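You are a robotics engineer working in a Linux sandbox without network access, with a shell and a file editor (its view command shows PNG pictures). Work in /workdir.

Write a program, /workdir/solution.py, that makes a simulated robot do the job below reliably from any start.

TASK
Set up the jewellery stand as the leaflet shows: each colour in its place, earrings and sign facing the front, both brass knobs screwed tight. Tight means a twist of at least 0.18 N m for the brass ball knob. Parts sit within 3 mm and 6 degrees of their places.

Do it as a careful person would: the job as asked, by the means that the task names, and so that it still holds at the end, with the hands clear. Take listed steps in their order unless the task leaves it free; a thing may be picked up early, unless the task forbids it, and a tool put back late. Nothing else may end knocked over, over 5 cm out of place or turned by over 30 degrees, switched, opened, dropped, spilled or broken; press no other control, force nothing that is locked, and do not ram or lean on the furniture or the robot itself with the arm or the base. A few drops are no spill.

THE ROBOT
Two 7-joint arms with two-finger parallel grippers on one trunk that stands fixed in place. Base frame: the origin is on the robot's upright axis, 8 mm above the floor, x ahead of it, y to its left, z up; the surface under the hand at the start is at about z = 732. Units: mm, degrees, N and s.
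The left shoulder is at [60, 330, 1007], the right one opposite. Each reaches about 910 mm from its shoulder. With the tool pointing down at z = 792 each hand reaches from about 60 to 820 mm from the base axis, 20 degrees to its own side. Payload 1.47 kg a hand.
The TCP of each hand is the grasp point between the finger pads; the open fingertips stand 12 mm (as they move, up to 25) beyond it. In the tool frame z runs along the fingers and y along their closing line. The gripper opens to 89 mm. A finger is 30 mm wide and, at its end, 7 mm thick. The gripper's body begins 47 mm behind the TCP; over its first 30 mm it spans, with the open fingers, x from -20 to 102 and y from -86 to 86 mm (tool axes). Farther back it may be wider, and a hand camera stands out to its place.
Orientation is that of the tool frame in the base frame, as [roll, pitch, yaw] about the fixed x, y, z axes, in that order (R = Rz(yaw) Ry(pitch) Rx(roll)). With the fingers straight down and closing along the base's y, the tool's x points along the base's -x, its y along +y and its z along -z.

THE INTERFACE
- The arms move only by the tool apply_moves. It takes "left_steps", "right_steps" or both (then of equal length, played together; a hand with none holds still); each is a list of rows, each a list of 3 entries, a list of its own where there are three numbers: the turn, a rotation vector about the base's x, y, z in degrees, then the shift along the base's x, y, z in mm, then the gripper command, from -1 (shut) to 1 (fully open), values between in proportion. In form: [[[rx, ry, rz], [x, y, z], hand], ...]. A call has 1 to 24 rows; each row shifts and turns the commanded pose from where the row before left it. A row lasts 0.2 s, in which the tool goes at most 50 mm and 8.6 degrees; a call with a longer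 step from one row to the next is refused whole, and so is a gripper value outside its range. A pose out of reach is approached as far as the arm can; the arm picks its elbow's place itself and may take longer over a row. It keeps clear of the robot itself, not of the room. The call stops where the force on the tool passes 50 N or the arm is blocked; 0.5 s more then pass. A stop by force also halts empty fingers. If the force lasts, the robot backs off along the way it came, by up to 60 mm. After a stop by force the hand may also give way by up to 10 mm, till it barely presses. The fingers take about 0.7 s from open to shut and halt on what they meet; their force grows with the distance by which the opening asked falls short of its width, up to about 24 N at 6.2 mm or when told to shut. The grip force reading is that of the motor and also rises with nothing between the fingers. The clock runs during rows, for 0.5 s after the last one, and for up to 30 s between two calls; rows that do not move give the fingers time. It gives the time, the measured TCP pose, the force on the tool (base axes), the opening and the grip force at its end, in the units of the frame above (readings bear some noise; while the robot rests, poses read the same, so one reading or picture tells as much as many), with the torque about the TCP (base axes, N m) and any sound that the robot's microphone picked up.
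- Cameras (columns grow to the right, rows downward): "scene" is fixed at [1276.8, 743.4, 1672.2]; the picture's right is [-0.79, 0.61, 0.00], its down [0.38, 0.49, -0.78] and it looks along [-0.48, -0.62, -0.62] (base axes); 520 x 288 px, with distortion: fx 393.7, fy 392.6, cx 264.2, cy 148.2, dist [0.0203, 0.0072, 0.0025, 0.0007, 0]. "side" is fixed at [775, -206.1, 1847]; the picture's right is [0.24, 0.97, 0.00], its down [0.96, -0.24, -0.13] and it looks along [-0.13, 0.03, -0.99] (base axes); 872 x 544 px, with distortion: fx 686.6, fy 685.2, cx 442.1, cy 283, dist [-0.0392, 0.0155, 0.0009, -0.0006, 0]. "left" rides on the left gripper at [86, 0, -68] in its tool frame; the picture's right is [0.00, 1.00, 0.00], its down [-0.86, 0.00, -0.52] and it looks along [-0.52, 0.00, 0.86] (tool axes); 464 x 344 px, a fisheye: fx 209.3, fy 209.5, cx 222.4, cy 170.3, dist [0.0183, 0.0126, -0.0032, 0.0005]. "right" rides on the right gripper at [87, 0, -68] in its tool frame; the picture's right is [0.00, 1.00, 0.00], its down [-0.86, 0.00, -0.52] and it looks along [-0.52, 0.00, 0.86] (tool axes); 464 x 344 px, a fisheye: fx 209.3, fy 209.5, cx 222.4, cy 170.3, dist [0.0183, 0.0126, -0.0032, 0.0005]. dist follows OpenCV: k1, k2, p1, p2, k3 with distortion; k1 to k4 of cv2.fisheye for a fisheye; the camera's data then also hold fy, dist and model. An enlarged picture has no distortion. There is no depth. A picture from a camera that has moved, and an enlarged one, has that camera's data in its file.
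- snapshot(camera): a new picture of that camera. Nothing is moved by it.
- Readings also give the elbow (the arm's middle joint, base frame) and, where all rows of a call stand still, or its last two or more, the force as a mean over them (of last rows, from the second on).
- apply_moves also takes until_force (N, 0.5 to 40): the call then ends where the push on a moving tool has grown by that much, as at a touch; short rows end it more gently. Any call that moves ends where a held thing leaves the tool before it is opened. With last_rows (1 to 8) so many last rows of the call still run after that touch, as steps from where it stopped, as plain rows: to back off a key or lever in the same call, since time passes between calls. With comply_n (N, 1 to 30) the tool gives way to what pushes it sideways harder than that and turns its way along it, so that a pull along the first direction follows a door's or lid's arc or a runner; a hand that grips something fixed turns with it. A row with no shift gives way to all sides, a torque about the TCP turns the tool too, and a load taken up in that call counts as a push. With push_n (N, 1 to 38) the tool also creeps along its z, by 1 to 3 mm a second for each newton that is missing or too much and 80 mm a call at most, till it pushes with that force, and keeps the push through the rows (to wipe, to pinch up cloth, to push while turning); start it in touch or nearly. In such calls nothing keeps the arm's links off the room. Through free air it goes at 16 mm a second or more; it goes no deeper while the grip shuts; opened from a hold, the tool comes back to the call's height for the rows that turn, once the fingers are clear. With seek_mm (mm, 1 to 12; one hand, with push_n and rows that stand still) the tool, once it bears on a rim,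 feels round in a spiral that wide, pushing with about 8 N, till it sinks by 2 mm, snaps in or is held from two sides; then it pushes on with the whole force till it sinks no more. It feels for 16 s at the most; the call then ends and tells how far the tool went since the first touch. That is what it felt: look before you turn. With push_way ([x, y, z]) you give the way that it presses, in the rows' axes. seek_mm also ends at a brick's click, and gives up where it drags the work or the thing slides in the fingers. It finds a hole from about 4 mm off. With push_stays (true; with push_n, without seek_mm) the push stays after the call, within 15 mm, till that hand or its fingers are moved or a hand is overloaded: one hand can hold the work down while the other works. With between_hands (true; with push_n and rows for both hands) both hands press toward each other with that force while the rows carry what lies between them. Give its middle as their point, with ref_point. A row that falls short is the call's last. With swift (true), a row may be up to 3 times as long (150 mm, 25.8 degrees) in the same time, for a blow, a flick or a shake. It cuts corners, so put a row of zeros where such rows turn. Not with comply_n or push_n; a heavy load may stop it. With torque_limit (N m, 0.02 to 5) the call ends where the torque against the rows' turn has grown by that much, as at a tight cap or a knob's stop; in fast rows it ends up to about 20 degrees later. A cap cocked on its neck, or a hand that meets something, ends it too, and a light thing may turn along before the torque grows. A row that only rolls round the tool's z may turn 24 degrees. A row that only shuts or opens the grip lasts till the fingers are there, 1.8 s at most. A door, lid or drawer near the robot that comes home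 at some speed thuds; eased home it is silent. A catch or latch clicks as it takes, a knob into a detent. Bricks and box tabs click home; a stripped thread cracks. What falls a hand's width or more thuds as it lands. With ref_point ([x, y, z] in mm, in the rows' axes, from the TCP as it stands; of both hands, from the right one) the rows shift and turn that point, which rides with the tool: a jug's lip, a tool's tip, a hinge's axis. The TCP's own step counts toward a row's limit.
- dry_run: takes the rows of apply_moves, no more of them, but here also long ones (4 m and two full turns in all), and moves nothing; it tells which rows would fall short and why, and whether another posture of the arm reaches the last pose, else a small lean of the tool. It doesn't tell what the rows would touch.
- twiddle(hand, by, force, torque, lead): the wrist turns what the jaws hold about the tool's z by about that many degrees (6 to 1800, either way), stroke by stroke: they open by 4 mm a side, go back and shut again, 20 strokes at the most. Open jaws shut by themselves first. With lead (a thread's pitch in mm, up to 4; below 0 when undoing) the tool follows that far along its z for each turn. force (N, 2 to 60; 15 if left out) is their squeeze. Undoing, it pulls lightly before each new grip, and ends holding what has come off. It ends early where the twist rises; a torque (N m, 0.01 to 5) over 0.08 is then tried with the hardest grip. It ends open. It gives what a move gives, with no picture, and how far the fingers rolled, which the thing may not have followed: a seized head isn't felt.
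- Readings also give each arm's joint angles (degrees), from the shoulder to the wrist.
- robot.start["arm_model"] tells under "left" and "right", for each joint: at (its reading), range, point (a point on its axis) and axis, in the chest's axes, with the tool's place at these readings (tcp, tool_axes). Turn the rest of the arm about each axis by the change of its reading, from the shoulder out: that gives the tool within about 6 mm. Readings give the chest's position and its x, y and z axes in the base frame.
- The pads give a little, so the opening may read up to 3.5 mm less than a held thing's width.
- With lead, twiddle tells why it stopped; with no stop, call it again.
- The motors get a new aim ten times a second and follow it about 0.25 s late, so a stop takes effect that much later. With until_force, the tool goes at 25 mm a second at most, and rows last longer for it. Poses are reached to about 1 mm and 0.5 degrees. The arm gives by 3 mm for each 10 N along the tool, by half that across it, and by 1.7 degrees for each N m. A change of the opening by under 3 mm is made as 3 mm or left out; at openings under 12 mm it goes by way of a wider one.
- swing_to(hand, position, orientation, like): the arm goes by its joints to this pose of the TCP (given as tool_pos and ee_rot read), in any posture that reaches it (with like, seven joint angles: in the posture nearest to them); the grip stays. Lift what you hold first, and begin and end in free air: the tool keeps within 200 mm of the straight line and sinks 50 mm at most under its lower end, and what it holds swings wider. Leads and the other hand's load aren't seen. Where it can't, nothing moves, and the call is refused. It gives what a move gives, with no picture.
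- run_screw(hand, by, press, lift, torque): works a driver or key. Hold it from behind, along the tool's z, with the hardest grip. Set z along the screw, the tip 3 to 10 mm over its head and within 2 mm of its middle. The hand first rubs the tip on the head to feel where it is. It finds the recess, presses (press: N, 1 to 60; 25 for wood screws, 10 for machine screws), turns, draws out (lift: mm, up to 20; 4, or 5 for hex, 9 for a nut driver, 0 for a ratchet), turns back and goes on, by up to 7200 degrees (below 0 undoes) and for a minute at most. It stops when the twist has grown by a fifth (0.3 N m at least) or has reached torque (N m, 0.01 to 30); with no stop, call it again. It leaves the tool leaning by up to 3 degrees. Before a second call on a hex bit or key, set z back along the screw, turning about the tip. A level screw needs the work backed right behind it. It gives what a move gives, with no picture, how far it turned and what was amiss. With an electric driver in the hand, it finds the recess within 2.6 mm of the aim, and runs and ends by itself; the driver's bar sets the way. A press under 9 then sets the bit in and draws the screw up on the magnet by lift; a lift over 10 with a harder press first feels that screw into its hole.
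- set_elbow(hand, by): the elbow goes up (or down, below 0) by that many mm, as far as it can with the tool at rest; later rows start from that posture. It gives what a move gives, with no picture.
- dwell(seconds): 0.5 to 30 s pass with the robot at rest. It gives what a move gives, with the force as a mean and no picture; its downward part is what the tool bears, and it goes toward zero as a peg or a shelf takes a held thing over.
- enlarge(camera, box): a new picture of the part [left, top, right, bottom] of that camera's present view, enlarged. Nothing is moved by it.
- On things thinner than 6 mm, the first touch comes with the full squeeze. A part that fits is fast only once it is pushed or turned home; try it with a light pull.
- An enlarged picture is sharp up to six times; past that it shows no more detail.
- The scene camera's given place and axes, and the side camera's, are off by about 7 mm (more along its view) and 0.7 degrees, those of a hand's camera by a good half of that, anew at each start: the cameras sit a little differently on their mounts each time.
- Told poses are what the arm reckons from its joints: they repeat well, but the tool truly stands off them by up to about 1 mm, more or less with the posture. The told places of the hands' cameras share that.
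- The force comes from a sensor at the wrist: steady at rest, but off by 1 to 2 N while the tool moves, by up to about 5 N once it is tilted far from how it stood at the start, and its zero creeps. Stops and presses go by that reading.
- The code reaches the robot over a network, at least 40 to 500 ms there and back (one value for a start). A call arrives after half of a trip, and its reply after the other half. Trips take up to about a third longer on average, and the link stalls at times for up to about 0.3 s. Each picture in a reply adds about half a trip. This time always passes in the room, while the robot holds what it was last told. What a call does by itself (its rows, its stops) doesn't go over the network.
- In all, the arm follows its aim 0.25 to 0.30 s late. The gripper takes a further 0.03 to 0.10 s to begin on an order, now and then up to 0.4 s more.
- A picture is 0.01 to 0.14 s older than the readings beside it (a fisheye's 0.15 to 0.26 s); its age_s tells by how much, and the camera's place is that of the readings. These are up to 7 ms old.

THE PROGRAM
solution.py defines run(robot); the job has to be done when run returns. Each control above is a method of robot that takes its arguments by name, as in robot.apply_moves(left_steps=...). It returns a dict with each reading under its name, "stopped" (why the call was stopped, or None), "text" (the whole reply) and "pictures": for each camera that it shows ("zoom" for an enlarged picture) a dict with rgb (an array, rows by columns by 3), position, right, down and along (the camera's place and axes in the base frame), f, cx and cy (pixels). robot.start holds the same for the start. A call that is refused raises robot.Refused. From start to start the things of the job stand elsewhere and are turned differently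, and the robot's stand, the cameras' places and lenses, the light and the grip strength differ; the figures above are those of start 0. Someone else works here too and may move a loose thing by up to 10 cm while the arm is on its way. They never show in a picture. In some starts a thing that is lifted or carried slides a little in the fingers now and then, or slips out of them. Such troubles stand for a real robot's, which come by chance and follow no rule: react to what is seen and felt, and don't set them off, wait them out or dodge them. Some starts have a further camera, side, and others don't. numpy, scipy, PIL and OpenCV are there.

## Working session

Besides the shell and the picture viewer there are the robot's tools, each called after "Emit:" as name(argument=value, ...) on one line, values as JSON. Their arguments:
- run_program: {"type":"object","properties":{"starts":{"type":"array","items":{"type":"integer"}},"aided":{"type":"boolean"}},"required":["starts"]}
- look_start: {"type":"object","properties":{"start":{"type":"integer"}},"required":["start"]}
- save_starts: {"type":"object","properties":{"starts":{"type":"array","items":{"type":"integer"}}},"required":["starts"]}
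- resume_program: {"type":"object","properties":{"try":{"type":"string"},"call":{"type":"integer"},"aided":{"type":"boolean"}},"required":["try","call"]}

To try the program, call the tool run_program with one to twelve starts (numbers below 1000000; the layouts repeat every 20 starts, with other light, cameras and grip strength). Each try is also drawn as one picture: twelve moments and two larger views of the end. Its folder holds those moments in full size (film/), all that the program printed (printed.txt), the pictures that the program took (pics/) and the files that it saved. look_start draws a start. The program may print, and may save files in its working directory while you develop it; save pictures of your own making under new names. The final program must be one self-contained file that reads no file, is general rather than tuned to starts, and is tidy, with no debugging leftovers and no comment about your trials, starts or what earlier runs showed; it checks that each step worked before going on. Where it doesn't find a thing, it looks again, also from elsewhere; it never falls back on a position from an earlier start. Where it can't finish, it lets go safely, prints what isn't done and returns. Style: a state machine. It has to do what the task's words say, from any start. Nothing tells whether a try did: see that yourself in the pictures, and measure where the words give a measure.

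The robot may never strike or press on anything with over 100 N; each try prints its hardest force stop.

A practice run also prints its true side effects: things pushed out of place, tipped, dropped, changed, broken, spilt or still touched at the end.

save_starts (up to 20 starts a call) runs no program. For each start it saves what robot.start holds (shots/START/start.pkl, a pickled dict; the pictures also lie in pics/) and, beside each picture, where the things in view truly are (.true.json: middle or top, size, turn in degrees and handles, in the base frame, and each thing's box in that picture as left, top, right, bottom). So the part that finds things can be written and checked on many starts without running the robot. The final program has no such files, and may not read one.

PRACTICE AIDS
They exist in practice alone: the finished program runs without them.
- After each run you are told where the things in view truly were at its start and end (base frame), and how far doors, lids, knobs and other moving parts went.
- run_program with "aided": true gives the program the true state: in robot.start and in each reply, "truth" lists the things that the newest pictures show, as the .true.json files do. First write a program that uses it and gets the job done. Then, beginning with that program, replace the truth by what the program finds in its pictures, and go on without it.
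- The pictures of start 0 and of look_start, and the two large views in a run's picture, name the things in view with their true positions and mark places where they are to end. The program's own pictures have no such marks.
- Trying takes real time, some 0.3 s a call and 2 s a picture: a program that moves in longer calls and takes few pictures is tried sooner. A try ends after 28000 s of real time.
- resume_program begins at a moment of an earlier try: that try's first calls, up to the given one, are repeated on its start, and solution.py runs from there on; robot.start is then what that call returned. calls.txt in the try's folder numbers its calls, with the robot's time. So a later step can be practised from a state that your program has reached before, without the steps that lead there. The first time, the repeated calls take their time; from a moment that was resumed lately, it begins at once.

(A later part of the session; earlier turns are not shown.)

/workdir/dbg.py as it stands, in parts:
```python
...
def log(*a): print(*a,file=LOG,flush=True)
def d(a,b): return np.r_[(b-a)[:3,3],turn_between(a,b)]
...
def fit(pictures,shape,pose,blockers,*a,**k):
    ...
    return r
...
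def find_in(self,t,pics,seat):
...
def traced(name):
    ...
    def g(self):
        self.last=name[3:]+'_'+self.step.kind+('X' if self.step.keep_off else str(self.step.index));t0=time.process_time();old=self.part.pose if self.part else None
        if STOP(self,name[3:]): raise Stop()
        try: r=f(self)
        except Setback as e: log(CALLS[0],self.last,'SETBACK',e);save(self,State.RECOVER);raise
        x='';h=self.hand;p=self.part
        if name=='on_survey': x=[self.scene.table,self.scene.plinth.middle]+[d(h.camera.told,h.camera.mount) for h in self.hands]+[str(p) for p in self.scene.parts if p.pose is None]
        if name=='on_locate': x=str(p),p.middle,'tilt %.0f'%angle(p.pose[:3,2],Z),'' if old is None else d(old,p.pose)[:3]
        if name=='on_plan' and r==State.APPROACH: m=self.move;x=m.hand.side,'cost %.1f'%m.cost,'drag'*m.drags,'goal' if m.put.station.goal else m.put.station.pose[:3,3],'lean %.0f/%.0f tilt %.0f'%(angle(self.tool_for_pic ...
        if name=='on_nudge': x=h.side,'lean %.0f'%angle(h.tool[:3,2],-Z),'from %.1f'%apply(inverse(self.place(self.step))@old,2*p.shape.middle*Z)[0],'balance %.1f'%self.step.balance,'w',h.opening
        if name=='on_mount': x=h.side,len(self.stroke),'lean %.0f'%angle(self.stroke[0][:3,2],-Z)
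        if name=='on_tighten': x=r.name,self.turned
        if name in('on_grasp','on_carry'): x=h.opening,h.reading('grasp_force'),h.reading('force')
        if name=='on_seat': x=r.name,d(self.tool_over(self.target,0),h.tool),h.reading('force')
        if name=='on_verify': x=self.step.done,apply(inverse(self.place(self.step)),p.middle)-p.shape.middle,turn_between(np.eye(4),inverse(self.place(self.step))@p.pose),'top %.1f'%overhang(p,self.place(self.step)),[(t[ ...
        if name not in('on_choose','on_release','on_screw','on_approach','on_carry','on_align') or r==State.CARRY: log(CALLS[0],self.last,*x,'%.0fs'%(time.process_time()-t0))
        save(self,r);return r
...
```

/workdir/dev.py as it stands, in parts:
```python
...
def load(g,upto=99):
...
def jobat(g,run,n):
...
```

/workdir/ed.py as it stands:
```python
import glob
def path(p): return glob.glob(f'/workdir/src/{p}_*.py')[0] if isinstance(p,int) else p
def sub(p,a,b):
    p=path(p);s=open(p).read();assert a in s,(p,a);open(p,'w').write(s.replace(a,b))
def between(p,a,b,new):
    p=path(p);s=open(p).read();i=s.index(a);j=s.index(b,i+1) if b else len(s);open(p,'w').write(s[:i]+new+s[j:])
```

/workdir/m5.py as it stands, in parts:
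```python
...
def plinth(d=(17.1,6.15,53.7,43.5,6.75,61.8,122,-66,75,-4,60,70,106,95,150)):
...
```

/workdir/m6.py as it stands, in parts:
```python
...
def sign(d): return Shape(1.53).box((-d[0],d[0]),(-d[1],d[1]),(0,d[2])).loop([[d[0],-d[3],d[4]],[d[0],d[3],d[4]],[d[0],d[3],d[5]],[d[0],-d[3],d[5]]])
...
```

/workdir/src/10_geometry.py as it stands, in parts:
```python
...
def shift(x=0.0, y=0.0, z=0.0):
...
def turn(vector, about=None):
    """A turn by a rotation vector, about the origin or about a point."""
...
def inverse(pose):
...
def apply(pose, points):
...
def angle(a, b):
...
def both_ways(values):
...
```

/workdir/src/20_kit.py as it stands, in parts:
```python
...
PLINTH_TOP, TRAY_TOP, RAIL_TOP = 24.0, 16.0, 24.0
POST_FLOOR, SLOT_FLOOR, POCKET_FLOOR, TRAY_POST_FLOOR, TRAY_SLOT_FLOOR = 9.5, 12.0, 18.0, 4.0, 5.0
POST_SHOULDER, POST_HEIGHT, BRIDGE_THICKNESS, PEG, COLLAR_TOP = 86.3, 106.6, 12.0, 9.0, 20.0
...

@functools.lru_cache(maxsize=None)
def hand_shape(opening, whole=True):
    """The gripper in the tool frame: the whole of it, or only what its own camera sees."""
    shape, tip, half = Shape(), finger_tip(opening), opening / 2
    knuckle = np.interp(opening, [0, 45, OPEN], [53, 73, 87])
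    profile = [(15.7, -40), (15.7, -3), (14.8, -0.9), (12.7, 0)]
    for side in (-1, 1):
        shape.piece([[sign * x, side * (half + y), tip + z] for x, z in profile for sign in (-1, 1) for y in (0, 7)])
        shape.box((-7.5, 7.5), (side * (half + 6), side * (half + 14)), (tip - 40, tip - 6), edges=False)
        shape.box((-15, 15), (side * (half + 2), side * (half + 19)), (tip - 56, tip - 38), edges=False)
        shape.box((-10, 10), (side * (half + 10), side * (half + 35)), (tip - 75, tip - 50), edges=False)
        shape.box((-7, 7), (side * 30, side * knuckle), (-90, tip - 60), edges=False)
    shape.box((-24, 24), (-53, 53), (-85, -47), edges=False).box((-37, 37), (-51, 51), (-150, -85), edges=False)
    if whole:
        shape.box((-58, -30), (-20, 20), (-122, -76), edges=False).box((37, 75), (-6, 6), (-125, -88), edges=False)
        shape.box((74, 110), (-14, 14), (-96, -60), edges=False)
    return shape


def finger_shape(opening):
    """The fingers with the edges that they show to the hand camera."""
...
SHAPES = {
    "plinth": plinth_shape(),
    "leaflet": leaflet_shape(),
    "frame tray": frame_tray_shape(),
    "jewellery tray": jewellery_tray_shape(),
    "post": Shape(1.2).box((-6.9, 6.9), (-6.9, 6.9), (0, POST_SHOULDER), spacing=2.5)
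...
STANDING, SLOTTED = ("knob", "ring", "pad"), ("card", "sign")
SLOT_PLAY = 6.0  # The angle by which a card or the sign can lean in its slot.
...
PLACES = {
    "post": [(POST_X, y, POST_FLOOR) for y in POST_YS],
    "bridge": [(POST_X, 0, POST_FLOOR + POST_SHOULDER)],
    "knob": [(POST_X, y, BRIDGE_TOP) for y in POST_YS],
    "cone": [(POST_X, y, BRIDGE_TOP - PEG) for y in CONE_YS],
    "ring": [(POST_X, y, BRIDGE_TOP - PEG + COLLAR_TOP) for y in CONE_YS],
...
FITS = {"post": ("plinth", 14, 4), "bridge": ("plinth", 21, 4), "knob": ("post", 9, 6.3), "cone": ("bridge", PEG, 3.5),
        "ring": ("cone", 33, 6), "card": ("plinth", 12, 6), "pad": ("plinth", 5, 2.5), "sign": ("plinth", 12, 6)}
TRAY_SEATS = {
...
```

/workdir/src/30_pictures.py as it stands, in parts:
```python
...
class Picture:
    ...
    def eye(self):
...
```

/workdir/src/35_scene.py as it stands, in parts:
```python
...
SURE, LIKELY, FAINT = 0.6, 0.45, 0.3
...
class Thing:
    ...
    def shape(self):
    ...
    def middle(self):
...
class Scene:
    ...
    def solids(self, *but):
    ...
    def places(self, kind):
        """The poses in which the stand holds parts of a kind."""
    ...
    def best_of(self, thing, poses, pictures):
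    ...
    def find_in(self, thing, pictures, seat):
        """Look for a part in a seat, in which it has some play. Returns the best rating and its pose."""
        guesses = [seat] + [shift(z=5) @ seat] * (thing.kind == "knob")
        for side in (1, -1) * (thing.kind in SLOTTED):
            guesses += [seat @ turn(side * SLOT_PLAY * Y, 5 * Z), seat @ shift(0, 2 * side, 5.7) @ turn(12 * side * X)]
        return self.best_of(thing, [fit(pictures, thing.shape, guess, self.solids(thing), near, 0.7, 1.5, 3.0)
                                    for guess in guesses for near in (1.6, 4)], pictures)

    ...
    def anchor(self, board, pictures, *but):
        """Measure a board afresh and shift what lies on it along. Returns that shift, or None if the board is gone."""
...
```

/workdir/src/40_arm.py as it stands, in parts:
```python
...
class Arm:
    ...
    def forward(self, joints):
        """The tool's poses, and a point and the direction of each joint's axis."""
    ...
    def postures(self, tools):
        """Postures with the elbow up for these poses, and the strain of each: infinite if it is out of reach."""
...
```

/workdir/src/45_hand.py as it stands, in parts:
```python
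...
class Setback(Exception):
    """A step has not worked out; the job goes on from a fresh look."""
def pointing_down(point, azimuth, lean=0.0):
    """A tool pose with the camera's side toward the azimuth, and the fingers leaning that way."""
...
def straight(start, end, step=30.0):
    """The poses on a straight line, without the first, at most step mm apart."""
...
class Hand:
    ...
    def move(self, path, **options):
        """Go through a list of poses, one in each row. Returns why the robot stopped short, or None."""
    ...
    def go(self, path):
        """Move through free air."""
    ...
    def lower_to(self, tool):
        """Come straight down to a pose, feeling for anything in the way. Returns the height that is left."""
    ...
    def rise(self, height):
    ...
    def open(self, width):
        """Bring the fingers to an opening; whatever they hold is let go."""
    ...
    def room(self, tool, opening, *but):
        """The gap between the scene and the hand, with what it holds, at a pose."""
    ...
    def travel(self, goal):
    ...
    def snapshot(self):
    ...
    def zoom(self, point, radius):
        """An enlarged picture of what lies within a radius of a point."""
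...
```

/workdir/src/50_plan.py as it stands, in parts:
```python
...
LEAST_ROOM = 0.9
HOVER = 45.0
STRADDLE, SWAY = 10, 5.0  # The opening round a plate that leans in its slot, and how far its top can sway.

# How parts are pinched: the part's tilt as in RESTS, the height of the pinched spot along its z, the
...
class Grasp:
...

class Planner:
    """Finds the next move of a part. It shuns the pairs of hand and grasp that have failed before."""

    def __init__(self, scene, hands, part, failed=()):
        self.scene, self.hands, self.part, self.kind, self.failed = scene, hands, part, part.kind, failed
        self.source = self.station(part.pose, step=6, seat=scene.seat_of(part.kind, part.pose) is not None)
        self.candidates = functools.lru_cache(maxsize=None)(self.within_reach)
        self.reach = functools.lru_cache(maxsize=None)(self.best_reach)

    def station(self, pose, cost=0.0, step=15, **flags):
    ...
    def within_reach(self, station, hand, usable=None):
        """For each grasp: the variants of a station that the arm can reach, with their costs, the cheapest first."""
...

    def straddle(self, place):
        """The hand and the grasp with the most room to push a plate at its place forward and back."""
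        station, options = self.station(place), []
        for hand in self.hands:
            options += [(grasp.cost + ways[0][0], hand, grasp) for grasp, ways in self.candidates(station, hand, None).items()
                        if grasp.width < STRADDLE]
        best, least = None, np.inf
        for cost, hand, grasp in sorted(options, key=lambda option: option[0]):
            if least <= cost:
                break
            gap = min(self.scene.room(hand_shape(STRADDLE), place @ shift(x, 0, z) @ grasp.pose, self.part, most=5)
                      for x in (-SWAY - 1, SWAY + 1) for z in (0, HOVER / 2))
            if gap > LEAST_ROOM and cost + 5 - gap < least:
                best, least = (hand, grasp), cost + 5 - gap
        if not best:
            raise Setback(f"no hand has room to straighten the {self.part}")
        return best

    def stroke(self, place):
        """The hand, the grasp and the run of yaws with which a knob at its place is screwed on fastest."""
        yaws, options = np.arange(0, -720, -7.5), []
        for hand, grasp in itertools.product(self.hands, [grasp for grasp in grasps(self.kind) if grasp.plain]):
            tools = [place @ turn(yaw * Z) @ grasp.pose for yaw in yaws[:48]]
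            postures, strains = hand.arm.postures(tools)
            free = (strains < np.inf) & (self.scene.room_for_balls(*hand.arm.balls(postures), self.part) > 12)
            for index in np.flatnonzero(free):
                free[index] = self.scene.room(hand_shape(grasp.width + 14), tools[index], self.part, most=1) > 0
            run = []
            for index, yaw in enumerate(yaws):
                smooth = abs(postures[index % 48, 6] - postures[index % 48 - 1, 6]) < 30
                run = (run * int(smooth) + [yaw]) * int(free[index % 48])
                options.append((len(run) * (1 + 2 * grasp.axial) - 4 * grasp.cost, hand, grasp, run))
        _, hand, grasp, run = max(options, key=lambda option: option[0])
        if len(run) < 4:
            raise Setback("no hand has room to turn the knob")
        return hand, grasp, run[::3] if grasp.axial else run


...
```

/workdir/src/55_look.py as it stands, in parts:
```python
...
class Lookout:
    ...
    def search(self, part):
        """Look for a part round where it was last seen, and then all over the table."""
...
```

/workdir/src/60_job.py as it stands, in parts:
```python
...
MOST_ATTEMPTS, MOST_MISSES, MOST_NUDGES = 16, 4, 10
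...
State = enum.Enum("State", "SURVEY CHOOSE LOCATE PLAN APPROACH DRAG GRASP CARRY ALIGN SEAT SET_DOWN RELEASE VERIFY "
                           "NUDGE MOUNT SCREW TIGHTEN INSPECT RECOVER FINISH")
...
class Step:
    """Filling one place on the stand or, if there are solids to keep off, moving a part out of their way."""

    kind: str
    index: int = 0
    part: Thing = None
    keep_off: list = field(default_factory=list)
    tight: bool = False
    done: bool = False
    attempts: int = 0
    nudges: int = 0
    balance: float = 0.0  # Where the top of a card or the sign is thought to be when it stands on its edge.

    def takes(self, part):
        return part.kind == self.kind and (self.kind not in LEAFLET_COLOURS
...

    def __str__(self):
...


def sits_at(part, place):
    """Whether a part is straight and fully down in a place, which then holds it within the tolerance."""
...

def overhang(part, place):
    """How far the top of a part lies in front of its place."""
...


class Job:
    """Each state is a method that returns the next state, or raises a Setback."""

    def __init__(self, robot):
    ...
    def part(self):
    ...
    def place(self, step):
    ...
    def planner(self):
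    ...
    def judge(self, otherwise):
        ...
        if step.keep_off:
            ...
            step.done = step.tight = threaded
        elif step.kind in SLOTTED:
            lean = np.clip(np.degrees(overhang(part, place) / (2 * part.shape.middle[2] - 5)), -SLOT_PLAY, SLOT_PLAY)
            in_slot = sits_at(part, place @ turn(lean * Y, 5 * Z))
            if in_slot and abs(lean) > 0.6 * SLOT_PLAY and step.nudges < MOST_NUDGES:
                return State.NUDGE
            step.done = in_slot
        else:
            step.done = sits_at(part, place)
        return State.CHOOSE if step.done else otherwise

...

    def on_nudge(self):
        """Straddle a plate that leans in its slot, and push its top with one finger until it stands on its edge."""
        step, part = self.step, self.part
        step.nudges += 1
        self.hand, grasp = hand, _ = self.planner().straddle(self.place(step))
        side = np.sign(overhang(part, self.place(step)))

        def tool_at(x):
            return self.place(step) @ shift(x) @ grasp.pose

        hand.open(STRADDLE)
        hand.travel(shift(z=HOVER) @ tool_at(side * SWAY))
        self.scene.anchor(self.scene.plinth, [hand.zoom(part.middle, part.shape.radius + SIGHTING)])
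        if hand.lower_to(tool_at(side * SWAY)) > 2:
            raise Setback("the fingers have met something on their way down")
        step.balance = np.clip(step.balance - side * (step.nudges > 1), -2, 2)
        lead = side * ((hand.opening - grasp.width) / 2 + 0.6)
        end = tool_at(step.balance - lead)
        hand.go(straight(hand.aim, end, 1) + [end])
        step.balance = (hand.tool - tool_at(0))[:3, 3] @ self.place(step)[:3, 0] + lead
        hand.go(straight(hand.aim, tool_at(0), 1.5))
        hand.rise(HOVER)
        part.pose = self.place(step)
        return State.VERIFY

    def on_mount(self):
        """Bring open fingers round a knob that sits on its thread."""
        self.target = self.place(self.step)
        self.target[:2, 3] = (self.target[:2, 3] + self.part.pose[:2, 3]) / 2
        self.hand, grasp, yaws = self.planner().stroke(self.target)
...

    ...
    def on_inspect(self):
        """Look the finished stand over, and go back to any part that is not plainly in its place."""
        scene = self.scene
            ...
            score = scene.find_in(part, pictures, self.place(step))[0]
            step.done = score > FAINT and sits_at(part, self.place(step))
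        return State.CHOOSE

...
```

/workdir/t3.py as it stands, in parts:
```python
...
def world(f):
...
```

View /workdir/v/a.png

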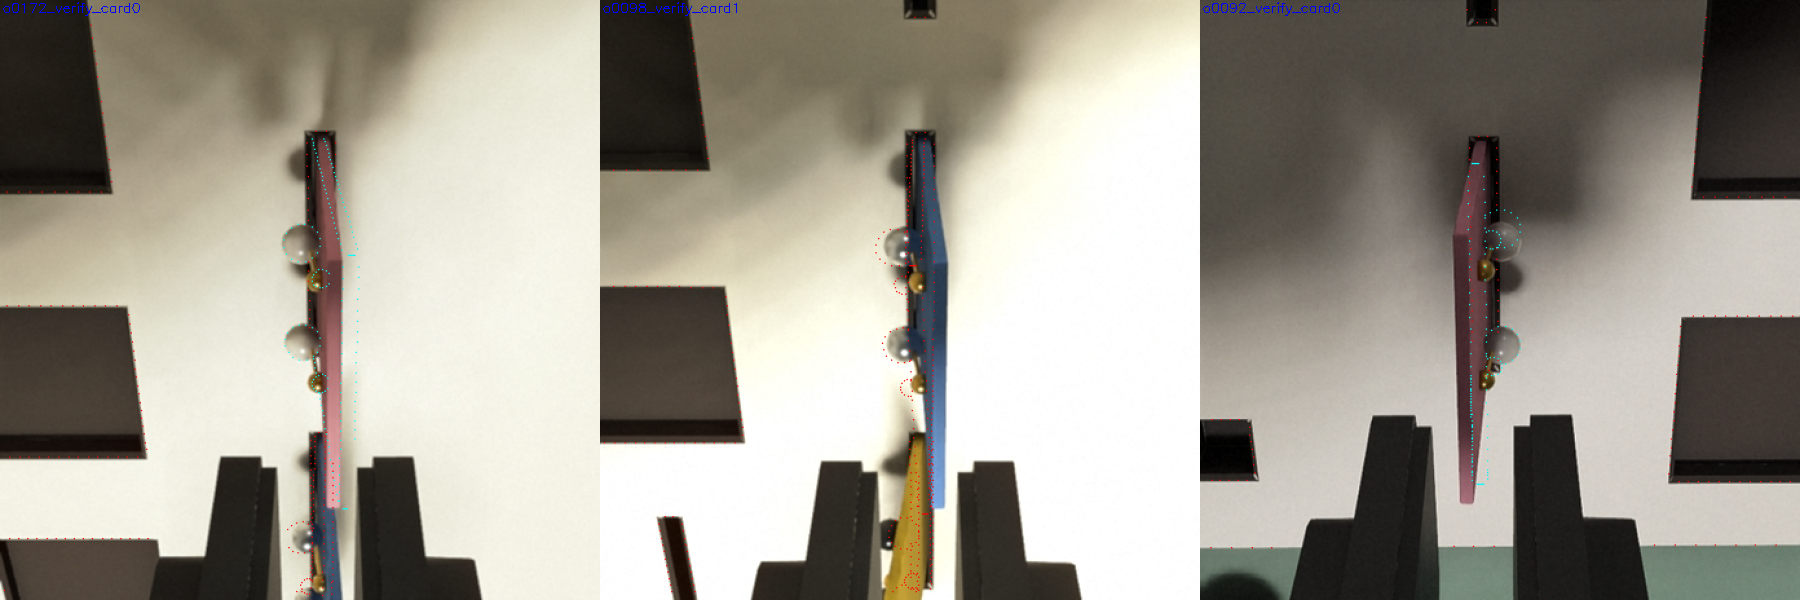

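```bash
cd /workdir
cat > /tmp/e.py <<'EOF'
from ed import *
sub(20,'9.5, 12.0, 18.0, 4.0, 5.0','9.5, 11.0, 18.0, 4.0, 5.0')
sub(20,'"card": ("plinth", 12, 6), "pad": ("plinth", 5, 2.5), "sign": ("plinth", 12, 6)','"card": ("plinth", 13, 6), "pad": ("plinth", 5, 2.5), "sign": ("plinth", 13, 6)')
between(35,'''        for side in (1, -1) * (thing.kind in SLOTTED):''','''        return self.best_of(thing, [fit(pictures, thing.shape, guess, self.solids(thing), near''','''        if thing.kind in SLOTTED:
            guesses = [seat @ turn(lean * Y, 5 * Z) for lean in np.linspace(-SLOT_PLAY, SLOT_PLAY, 7)]
            guesses += [seat @ shift(0, 2 * side, 5.7) @ turn(12 * side * X) for side in (1, -1)]
''')
between(60,'''        elif step.kind in SLOTTED:''','''        else:
            step.done = sits_at(part, place)''','''        elif step.kind in SLOTTED:
            lean = lean_in(part, place)
            step.done = sits_at(part, place @ turn(lean * Y, 5 * Z))
            if step.done and self.inspected and abs(lean) > np.interp(step.nudges, [0, MOST_NUDGES], [2.2, SLOT_PLAY]):
                step.done = False
                return State.NUDGE
''')
between(60,'def overhang(','class Job:','''def lean_in(part, slot):
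    """The angle by which a card or the sign leans forward in its slot."""
    top = apply(inverse(slot) @ part.pose, 2 * part.shape.middle * Z)
    return float(np.clip(np.degrees(top[0] / (top[2] - 5)), -SLOT_PLAY, SLOT_PLAY))


''')
between(60,'    def on_nudge(self):','    def on_mount(self):','''    def on_nudge(self):
        """Straighten a plate: tip it back, which brings its foot to the slot's front, and ease its top forward."""
        step, side = self.step, np.sign(lean_in(self.part, self.place(self.step)))
        step.nudges += 1
        if side > 0:
            self.poke(1, -4.8)
        step.balance = self.poke(-1, np.clip(step.balance - side * (step.nudges > 1), -2.5, 2.5))
        self.part.pose = self.place(step)
        return State.VERIFY

    def poke(self, side, aim):
        """Push a plate's top from the front (1) or from behind (-1) to an aim. Returns where it has been pushed to."""
        self.hand, touch = hand, _ = self.planner().poke(self.place(self.step), side)

        def tool_at(x):
            return self.place(self.step) @ shift(x) @ touch.pose

        hand.open(touch.width)
        hand.travel(shift(z=HOVER) @ tool_at(side * RUN_UP))
        self.scene.anchor(self.scene.plinth, [hand.zoom(self.part.middle, 70), hand.snapshot()])
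        if hand.lower_to(tool_at(side * RUN_UP)) > 2:
            raise Setback("the fingers have met something on their way down")
        hand.move(straight(hand.aim, tool_at(aim), 1) + [tool_at(aim)], until_force=3)
        reached = (hand.tool - tool_at(0))[:3, 3] @ self.place(self.step)[:3, 0]
        hand.go(straight(hand.aim, tool_at(aim + 5 * side), 1.5))
        hand.rise(HOVER)
        return reached

''')
sub(60,'balance: float = 0.0  #','balance: float = 0.3  #')
sub(60,'''            step.done = score > FAINT and sits_at(part, self.place(step))''','''            step.done = score > FAINT and sits_at(part, self.place(step)) and step.kind not in SLOTTED''')
sub(60,'''"""Look the finished stand over, and go back to any part that is not plainly in its place."""''','''"""Look the stand over. Go back to the plates, which any jolt may tip, and to whatever is not plainly in place."""''')
sub(50,'''STRADDLE, SWAY = 10, 5.0  # The opening round a plate that leans in its slot, and how far its top can sway.
''','''RUN_UP = 9.0  # How far beside its slot a finger comes down to push a leaning plate.
''')
sub(50,'''class Planner:
''','''@functools.lru_cache(maxsize=None)
def touches(kind, side):
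    """The poses of the tool in a plate's frame in which a fingertip touches its top, at the front (1) or back (-1)."""
    (thickness, _, top), opening, result = SHAPES[kind].corners[0].max(0), 14, []
    corners = hand_shape(opening).corners[0]
    finger = np.linspace(corners[:, None], corners[None], 60).reshape(-1, 3)
    for azimuth, lean in itertools.product(range(0, 360, 30), both_ways(range(7, 50, 7))):
        tool = pointing_down([0, 0, 0], azimuth, lean)
        tips = apply(tool, np.vstack([finger, finger * [1, -1, 1]]))
        level = tips[:, 2].min() + 5
        xs, ys, _ = (tips[tips[:, 2] < level] * [side, 1, 1]).T
        for astride, y in itertools.product({False, azimuth % 180 == 90}, both_ways([12])):
            front = (xs[xs > 0] if astride else xs).min()
            pose = shift(side * (thickness - front), y - ys[abs(xs - front) < 0.3].mean(), top - level) @ tool
            result.append(Grasp(pose, opening, 1.5 * (not astride) + abs(y) / 20))
    return tuple(result)


class Planner:
''')
between(50,'    def straddle(self','    def stroke(self','''    def poke(self, place, side):
        """The hand and the touch with which a plate at its place is best pushed from the front (1) or back (-1)."""
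        station, best, least = self.station(place), None, np.inf
        options = [(touch.cost + ways[0][0], hand, touch) for hand in self.hands
                   for touch, ways in self.within_reach(station, hand, touches(self.kind, side)).items()]
        for cost, hand, touch in sorted(options, key=lambda option: option[0]):
            if least <= cost:
                break
            tools = [place @ shift(side * x, 0, z) @ touch.pose for x in (RUN_UP, -5) for z in (0, 20, HOVER)]
            gap = min(self.scene.room(hand_shape(touch.width), tool, self.part, most=6) for tool in tools)
            if gap > LEAST_ROOM and cost + 6 - gap < least and (hand.arm.postures(tools)[1] < np.inf).all():
                best, least = (hand, touch), cost + 6 - gap
        if not best:
            raise Setback(f"no hand has room to straighten the {self.part}")
        return best

''')
sub('dbg.py',"'top %.1f'%overhang(p,self.place(self.step))","'lean %.1f'%lean_in(p,self.place(self.step))")
EOF
PYTHONPATH=. python3 /tmp/e.py; cat > t6.py <<'EOF'
from t3 import *
fs=sorted(glob.glob('data/??.pkl'))[int(sys.argv[1])::2]
for f in fs:
    sc,hands=world(f);o=f[5:7]+' %s'%sc.plinth.middle[:2].round();t0=time.time()
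    for kind in PLACES:
        for t,p in zip([t for t in sc.parts if t.kind==kind],sc.places(kind)): t.pose=p
    for t in sc.parts:
        if t.kind in SLOTTED:
            o+=' |'
            for side in(1,-1):
                try:
                    h,g=Planner(sc,hands,t).poke(t.pose,side)
                    gap=min(sc.room(hand_shape(14),t.pose@shift(side*x,0,z)@g.pose,t) for x in(9,-5) for z in(0,20,45))
                    o+=' %s%s%.0f/%.0f'%(h.side[0].upper(),'a' if g.cost<1.4 else 'o',angle(g.pose[:3,2],-Z),gap)
                except Setback: o+=' XXXX'
    print(o,'%.0fs'%(time.time()-t0),flush=True)
EOF
cat > m20.py <<'EOF'
from dev import *
load(globals())
import re
for run in sys.argv[1:]:
    for l in open(f'runs/{run}/log.txt'):
        m=re.match(r'(\d+) verify_(card|sign)',l)
        if not m: continue
        n=int(m[1]);job,pics=jobat(globals(),run,n);p=job.part;pl=job.place(job.step);t0=time.time()
        s,p.pose=job.scene.find_in(p,[pics[n]],pl)
        tr=re.search(r"'%s', (\d+)"%p.colour[:4],l)
        print(run[-2:],n,p.colour,'true',tr and tr[1],'%.2f lean %.1f'%(s,lean_in(p,pl)),d(np.eye(4),inverse(pl)@p.pose).round(1),'%.1fs'%(time.time()-t0))
EOF
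export OMP_NUM_THREADS=1 OPENBLAS_NUM_THREADS=1; (python3 t6.py 0; python3 t6.py 1) > o0.txt 2>&1 & python3 m20.py 033_start42 033_start47 033_start56 033_start51; wait; cat o0.txt
```

```text
42 77 pink true 4 0.89 lean -4.0 [ 0.7  0.4 -0.5  0.3 -4.2 -0.1] 0.4s
42 85 pink true 6 0.92 lean 5.9 [-0.7  0.4 -0.2  0.3  6.1  0.1] 0.4s
42 92 pink true 2 0.88 lean -2.6 [ 0.2  0.1 -0.7  0.2 -2.6 -0.1] 0.3s
42 118 blue true 6 0.86 lean -5.8 [ 0.9 -0.3 -1.  -0.5 -6.1 -0.1] 0.3s
42 126 yellow true 1 0.11 lean 1.9 [-0.3  3.   0.  -0.1  2.  -0.2] 0.3s
42 145 yellow true 6 0.89 lean -5.9 [ 0.7 -0.5  0.1  0.1 -6.1 -0. ] 0.4s
42 154 green true None 0.00 lean 0.0 [0. 0. 0. 0. 0. 0.] 0.0s
42 352 black true None 0.92 lean -6.0 [ 0.1 -0.  -0.2 -0.1 -5.5 -0. ] 0.3s
47 59 pink true 6 0.85 lean -6.0 [ 0.6  0.7 -0.9  0.7 -6.  -0. ] 0.4s
47 69 pink true 2 0.87 lean 2.0 [ 0.6 -0.1 -0.3  0.3  1.3  0.2] 0.4s
47 76 pink true 6 0.84 lean -5.9 [ 0.9 -1.1 -0.6  0.  -6.2 -0.1] 0.3s
47 83 blue true 1 0.05 lean 1.4 [ 1.9  3.6  5.7 12.  -0.2 -1.5] 0.3s
47 103 blue true 6 0.96 lean -6.0 [ 0.9  0.2 -0.5 -0.1 -6.2  0.1] 0.3s
47 112 yellow true 1 0.06 lean -0.1 [-0.1  3.6 -0.  -0.1  0.   0.1] 0.2s
47 132 yellow true 6 0.98 lean -5.7 [ 0.8  1.2 -0.4  0.7 -5.9  0. ] 0.3s
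47 140 green true None 0.00 lean -0.0 [0. 0. 0. 0. 0. 0.] 0.0s
47 217 black true None 0.72 lean -5.9 [-0.8  0.3 -0.4  0.  -4.4 -0.2] 0.3s
47 225 black true None 1.00 lean 0.6 [ 0.7  0.5  0.3 -0.  -0.2  0.4] 0.3s
56 59 pink true 6 0.86 lean -5.8 [ 0.9 -0.6 -0.1 -0.2 -6.1  0.1] 0.3s
56 69 blue true 1 0.04 lean -0.2 [-0.2  3.5 -0.  -0.  -0.   0.2] 0.3s
56 89 blue true 1 0.78 lean 1.8 [ 0.2 -0.9  0.2 -0.2  1.5  0.2] 0.4s
56 112 yellow true 6 0.86 lean 6.0 [-0.8  0.7 -1.   0.3  6.2 -0. ] 0.4s
56 120 yellow true 6 0.81 lean 6.0 [-0.5  0.4 -0.4  0.3  6.2 -0.1] 0.4s
56 127 green true None 0.00 lean 0.0 [0. 0. 0. 0. 0. 0.] 0.0s
56 203 black true None 0.67 lean -1.4 [-1.2 -0.3 -1.1 -0.1  0.1 -0.1] 0.3s
51 60 blue true 1 0.07 lean 0.3 [  0.2   1.3   5.7 -11.7   0.1  -0. ] 0.3s
51 82 blue true 6 0.90 lean 6.0 [-0.7  1.  -0.5  0.7  6.1  0.2] 0.3s
51 91 blue true 6 0.86 lean 5.9 [-0.3  1.4 -0.2  0.8  5.7 -0.1] 0.3s
51 98 pink true 1 0.08 lean -0.7 [ -0.7  -7.7   5.6 -12.   -0.4  -3. ] 0.3s
51 119 pink true 6 0.93 lean 5.9 [-0.5 -1.1 -0.8 -0.7  5.8 -0. ] 0.3s
51 128 pink true 4 0.84 lean 3.6 [-0.2  0.4 -0.6 -0.3  3.4 -0.2] 0.4s
51 135 pink true 3 0.84 lean -3.6 [ 0.1  0.2 -0.7  0.  -3.4  0.2] 0.4s
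51 142 pink true 6 0.84 lean 5.8 [-0.6 -0.1 -0.   0.1  5.9 -0.3] 0.3s
51 149 pink true 3 0.86 lean -3.5 [-0.1  0.1 -0.7  0.  -3.2  0.1] 0.3s
51 156 pink true 6 0.85 lean 5.8 [-0.7 -0.2 -0.2  0.1  6.  -0.2] 0.3s
51 163 pink true 2 0.86 lean -2.8 [ 0.1  0.2 -0.8 -0.1 -2.7  0.2] 0.3s
51 170 pink true 6 0.86 lean 5.9 [-0.6 -0.1 -0.4  0.1  5.9 -0.2] 0.3s
51 177 pink true 6 0.84 lean -6.0 [ 0.6 -0.2  0.  -0.  -6.2  0.3] 0.3s
51 184 orange true None 0.00 lean 0.0 [0. 0. 0. 0. 0. 0.] 0.0s
51 264 black true None 0.80 lean 6.0 [-0.3  0.7 -0.3  0.9  5.8  0.2] 0.3s
51 274 black true None 0.82 lean -0.4 [-0.9 -0.3  0.1 -0.5  0.7  0.2] 0.3s
20 [666. -87.] | Ro0/12 Ra7/4 | Ro0/12 Ra21/3 | Ro7/12 La7/4 | La28/12 Lo14/11 8s
26 [743.  31.] | Ro21/7 XXXX | Lo14/11 La28/3 | Lo14/11 La7/4 | Lo21/12 Lo14/11 5s
42 [ 734. -105.] | Ro7/12 Ra7/4 | Ro14/11 Ra21/3 | Ro21/8 Ra28/2 | Lo35/12 Ro28/8 5s
44 [712. -17.] | Ro7/12 Ra7/4 | Ro14/11 La28/3 | Lo7/12 La7/4 | La28/12 Lo14/11 5s
47 [687.  -4.] | Ro7/12 Ra7/4 | Ro14/11 Ra21/3 | Lo7/12 La7/4 | Lo14/12 Lo7/8 6s
49 [ 676. -118.] | Ro0/12 Ra7/4 | Ro0/12 Ra21/3 | Ro7/12 Ra28/2 | Ro21/12 Ro14/12 8s
51 [ 641. -117.] | Ro0/12 Ra7/4 | Ro0/12 Ra21/3 | Ro0/9 Ra7/4 | Ra0/12 Ra0/12 7s
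53 [696. 159.] | Lo7/12 La28/2 | Lo0/12 La21/3 | Lo0/10 La7/4 | La0/12 La7/12 7s
56 [676.  51.] | Ro7/12 Ra7/4 | Lo7/12 Ra21/3 | Lo0/10 La7/4 | La7/12 La14/12 7s
58 [ 693. -109.] | Ro0/12 Ra7/4 | Ro7/12 Ra21/3 | Ro14/9 La21/3 | Ro28/12 Ro21/12 7s
21 [709.  45.] | Ro14/11 La28/2 | Lo14/11 La21/3 | Lo7/12 La7/4 | La14/12 La14/12 6s
35 [700.  42.] | Ro14/11 Ra21/3 | Lo7/12 La21/3 | Lo7/12 La7/4 | La14/12 La14/12 6s
43 [702.  24.] | Ro14/11 La28/2 | Lo14/11 La21/3 | Lo7/12 La7/4 | La7/12 La14/12 6s
45 [654. -15.] | Ro0/12 Ra7/4 | Ro7/12 Ra21/3 | Lo0/12 La7/4 | La14/12 Lo7/12 9s
48 [723. 135.] | Lo14/9 La28/2 | Lo7/12 La21/3 | Lo0/12 La7/4 | La21/12 Lo7/12 5s
50 [670. -36.] | Ro0/12 Ra7/4 | Ro7/12 La21/3 | Lo7/12 La7/4 | La14/12 La14/12 7s
52 [731. 106.] | Lo14/9 La28/2 | Lo14/11 La21/3 | Lo7/12 La7/4 | Lo21/12 Lo14/12 5s
54 [698. 192.] | Lo7/12 La28/2 | Lo0/12 La21/3 | Lo0/10 La7/4 | La0/12 La0/12 6s
57 [715.  23.] | Ro14/11 La28/2 | Lo14/11 La21/3 | Lo7/12 La7/4 | La14/12 La21/12 5s
59 [677. -31.] | Ro0/12 Ra7/4 | Ro7/12 La21/3 | Lo7/12 La7/4 | La21/12 Lo7/8 7s
```

```bash
cd /workdir && cat > /tmp/e.py <<'EOF'
from ed import *
between(50,'''    (thickness, _, top), opening, result''','''    return tuple(result)''','''    (face, _, top), result = SHAPES[kind].corners[0].max(0), []
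    for opening, azimuth, lean in itertools.product((20, 40), range(0, 360, 30), both_ways(range(7, 50, 7))):
        tool, corners = pointing_down([0, 0, 0], azimuth, lean), hand_shape(opening).corners[0]
        finger = np.linspace(corners[:, None], corners[None], 60).reshape(-1, 3)
        heights = apply(tool, finger)[:, 2]
        tip = finger[heights < heights.min() + 5]
        inner, outer = sorted((apply(tool, tip * [1, sign, 1]) * [side, 1, 1] for sign in (1, -1)), key=lambda p: p[0, 0])
        for points in [inner] + [outer] * int(outer[:, 0].min() - inner[:, 0].max() > RUN_UP + 5):
            front = points[points[:, 0] < points[:, 0].min() + 0.1].mean(0)
            result += [Grasp(shift(side * (face - front[0]), y - front[1], top - heights.min() - 5) @ tool, opening,
                             (points is inner) + abs(y) / 20) for y in both_ways((10, 18))]
''')
sub(50,'for x in (RUN_UP, -5) for z','for x in (RUN_UP, -3.5 - 1.5 * side) for z')
sub('t6.py',"hand_shape(14)","hand_shape(g.width)")
sub('t6.py',"'a' if g.cost<1.4 else 'o'","'nw'[g.width>20]")
EOF
PYTHONPATH=. python3 /tmp/e.py; export OMP_NUM_THREADS=1 OPENBLAS_NUM_THREADS=1; python3 t6.py 0 > o0.txt 2>&1 & python3 t6.py 1; wait; cat o0.txt
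```

```text
21 [709.  45.] | Rw14/12 Lw28/5 | Lw14/12 Lw14/6 | Ln7/10 Lw7/8 | Lw7/12 Lw7/12 6s
35 [700.  42.] | Rn14/10 Rw21/6 | Ln7/12 Lw14/6 | Ln7/10 Lw7/8 | Lw7/12 Lw7/12 5s
43 [702.  24.] | Rw14/12 Lw28/5 | Lw14/12 Lw14/6 | Lw0/7 Lw7/8 | Lw7/12 Lw7/12 6s
45 [654. -15.] | Rn0/12 Rw7/8 | Rw7/12 Rw21/6 | Ln0/12 Lw7/8 | Lw14/12 Lw14/12 5s
48 [723. 135.] | Ln14/11 Lw28/5 | Ln7/12 Lw14/6 | Ln7/10 Lw7/8 | Lw14/12 Lw14/12 5s
50 [670. -36.] | Rw0/12 Rw7/8 | Rn7/12 Rw14/6 | Ln7/10 Lw7/8 | Lw14/12 Lw7/12 5s
52 [731. 106.] | Ln14/11 Lw28/5 | Ln14/11 Lw28/6 | Ln7/12 Lw21/6 | Lw21/11 Ln14/12 8s
54 [698. 192.] | Ln7/12 Lw14/6 | Ln0/12 Lw21/6 | Ln0/9 Lw7/8 | Lw0/12 Lw0/12 4s
57 [715.  23.] | Rw14/12 Lw28/5 | Lw14/12 Lw28/6 | Ln7/10 Lw7/8 | Lw14/12 Lw14/12 6s
59 [677. -31.] | Rn0/12 Rw7/8 | Rn7/12 Rw14/6 | Ln7/10 Lw7/8 | Lw14/12 Lw14/12 4s
20 [666. -87.] | Rn0/12 Rw7/8 | Rn0/12 Rw21/6 | Rn7/12 Lw21/6 | Rw21/12 Lw21/12 5s
26 [743.  31.] | Rw21/9 Ln42/1 | Lw14/12 Lw28/6 | Ln14/10 Lw21/6 | Lw21/11 Lw21/12 8s
42 [ 734. -105.] | Rw7/12 Rw21/6 | Rn14/11 Rw28/6 | Rn21/8 Rn28/4 | Lw35/9 Rn28/8 8s
44 [712. -17.] | Rw7/12 Rw21/6 | Rn14/11 Lw28/6 | Ln7/10 Lw21/6 | Lw21/11 Lw21/12 4s
47 [687.  -4.] | Rw0/12 Rw7/8 | Rn14/11 Rw14/6 | Ln7/10 Lw21/6 | Lw14/12 Lw21/12 4s
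49 [ 676. -118.] | Rn0/12 Rw7/8 | Rn0/12 Rw21/6 | Rw7/12 Rw14/6 | Rw21/12 Rw21/12 4s
51 [ 641. -117.] | Rn0/12 Lw21/7 | Rw0/12 Lw21/6 | Rw0/7 Rw21/7 | Rw0/12 Rw0/12 4s
53 [696. 159.] | Ln7/12 Lw14/6 | Ln0/12 Lw14/6 | Ln0/9 Lw7/8 | Lw0/12 Lw7/12 4s
56 [676.  51.] | Rn7/12 Rw21/6 | Ln7/12 Lw14/6 | Ln0/9 Lw7/8 | Lw7/12 Lw7/12 4s
58 [ 693. -109.] | Rn0/12 Rw7/8 | Rn7/12 Rw14/6 | Rn7/12 Rw14/6 | Rw28/12 Rw28/12 6s
```

```bash
cd /workdir && cat m19.py; grep -c regrip runs/0{25,26,28,33}*/log.txt; grep -B3 "regrip True" runs/033*/log.txt | grep -E "regrip|grasp" | cut -c1-150
```

```text
from dev import *
load(globals())
np.set_printoptions(precision=1)
def ns(R,pat): return [int(os.path.basename(f)[1:5]) for f in sorted(glob.glob(f'runs/{R}/o*{pat}*.png'))]
def before(R,n):
    f=[f for f in sorted(glob.glob(f'/workdir/runs/{R}/j*.pkl')) if int(f[-8:-4])<n][-1];return jobat(globals(),R,int(f[-8:-4]))
ims=[];N=0
for kind in sys.argv[1].split(','):
 for R in sys.argv[2:]:
  al=ns(R,'align_'+kind)
  for n in ns(R,'approach_'+kind):
    k=[a for a in al if n<a<n+10]
    if k:
        j2,_=before(R,k[0]);j3,P2=jobat(globals(),R,k[0]);h=j2.hand;t=h.held;m=shift(*t.shape.middle);g=h.grip;N+=1
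        Hand.tool=P2[k[0]].tool
        r=h.regrip(P2[k[0]]);e=d(g@m,h.grip@m);o=d(g@m,j3.hand.grip@m)
        if r or np.abs(e-o).max()>1:
            print(kind,R[-2:],k[0],r,e,'old',o,'sup %.2f'%edge_support(P2[k[0]],t.shape,h.held.pose,[])[0],'lean %.0f'%np.degrees(np.arcsin(h.tool[2,0])))
            im=draw(P2[k[0]],[(t.shape,h.held.pose,[])],1.6,(0,255,0));c=(P2[k[0]].project(t.middle)*1.6).astype(int).clip(150,590);im=im[c[1]-150:c[1]+150,c[0]-150:c[0]+150].copy();cv2.putText(im,f'{R[-2:]} {k[0]}',(2,22),0,.8,(255,0,0),2);ims.append(im)
print(N);montage(ims[:18],6,'v/a.png')
runs/025_start26/log.txt:19
runs/025_start45/log.txt:24
runs/025_start50/log.txt:18
runs/025_start59/log.txt:3
runs/026_start42/log.txt:32
runs/026_start47/log.txt:17
runs/026_start51/log.txt:58
runs/026_start56/log.txt:39
runs/028_start42/log.txt:17
runs/028_start47/log.txt:9
runs/028_start51/log.txt:12
runs/028_start56/log.txt:19
runs/033_start42/log.txt:16
runs/033_start47/log.txt:7
runs/033_start51/log.txt:7
runs/033_start56/log.txt:7
runs/033_start42/log.txt-185 grasp_pad0 40.5 26.9 [ 0.1  0.3 -0.1] 0s
runs/033_start42/log.txt:   regrip True [ 2.4 -1.1  0.3  0.3 13.4  0.5] sup 0.73
runs/033_start42/log.txt:   regrip True [ -2.7   0.5  -0.3  -0.2 -10.   -0.3] sup 0.61
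```

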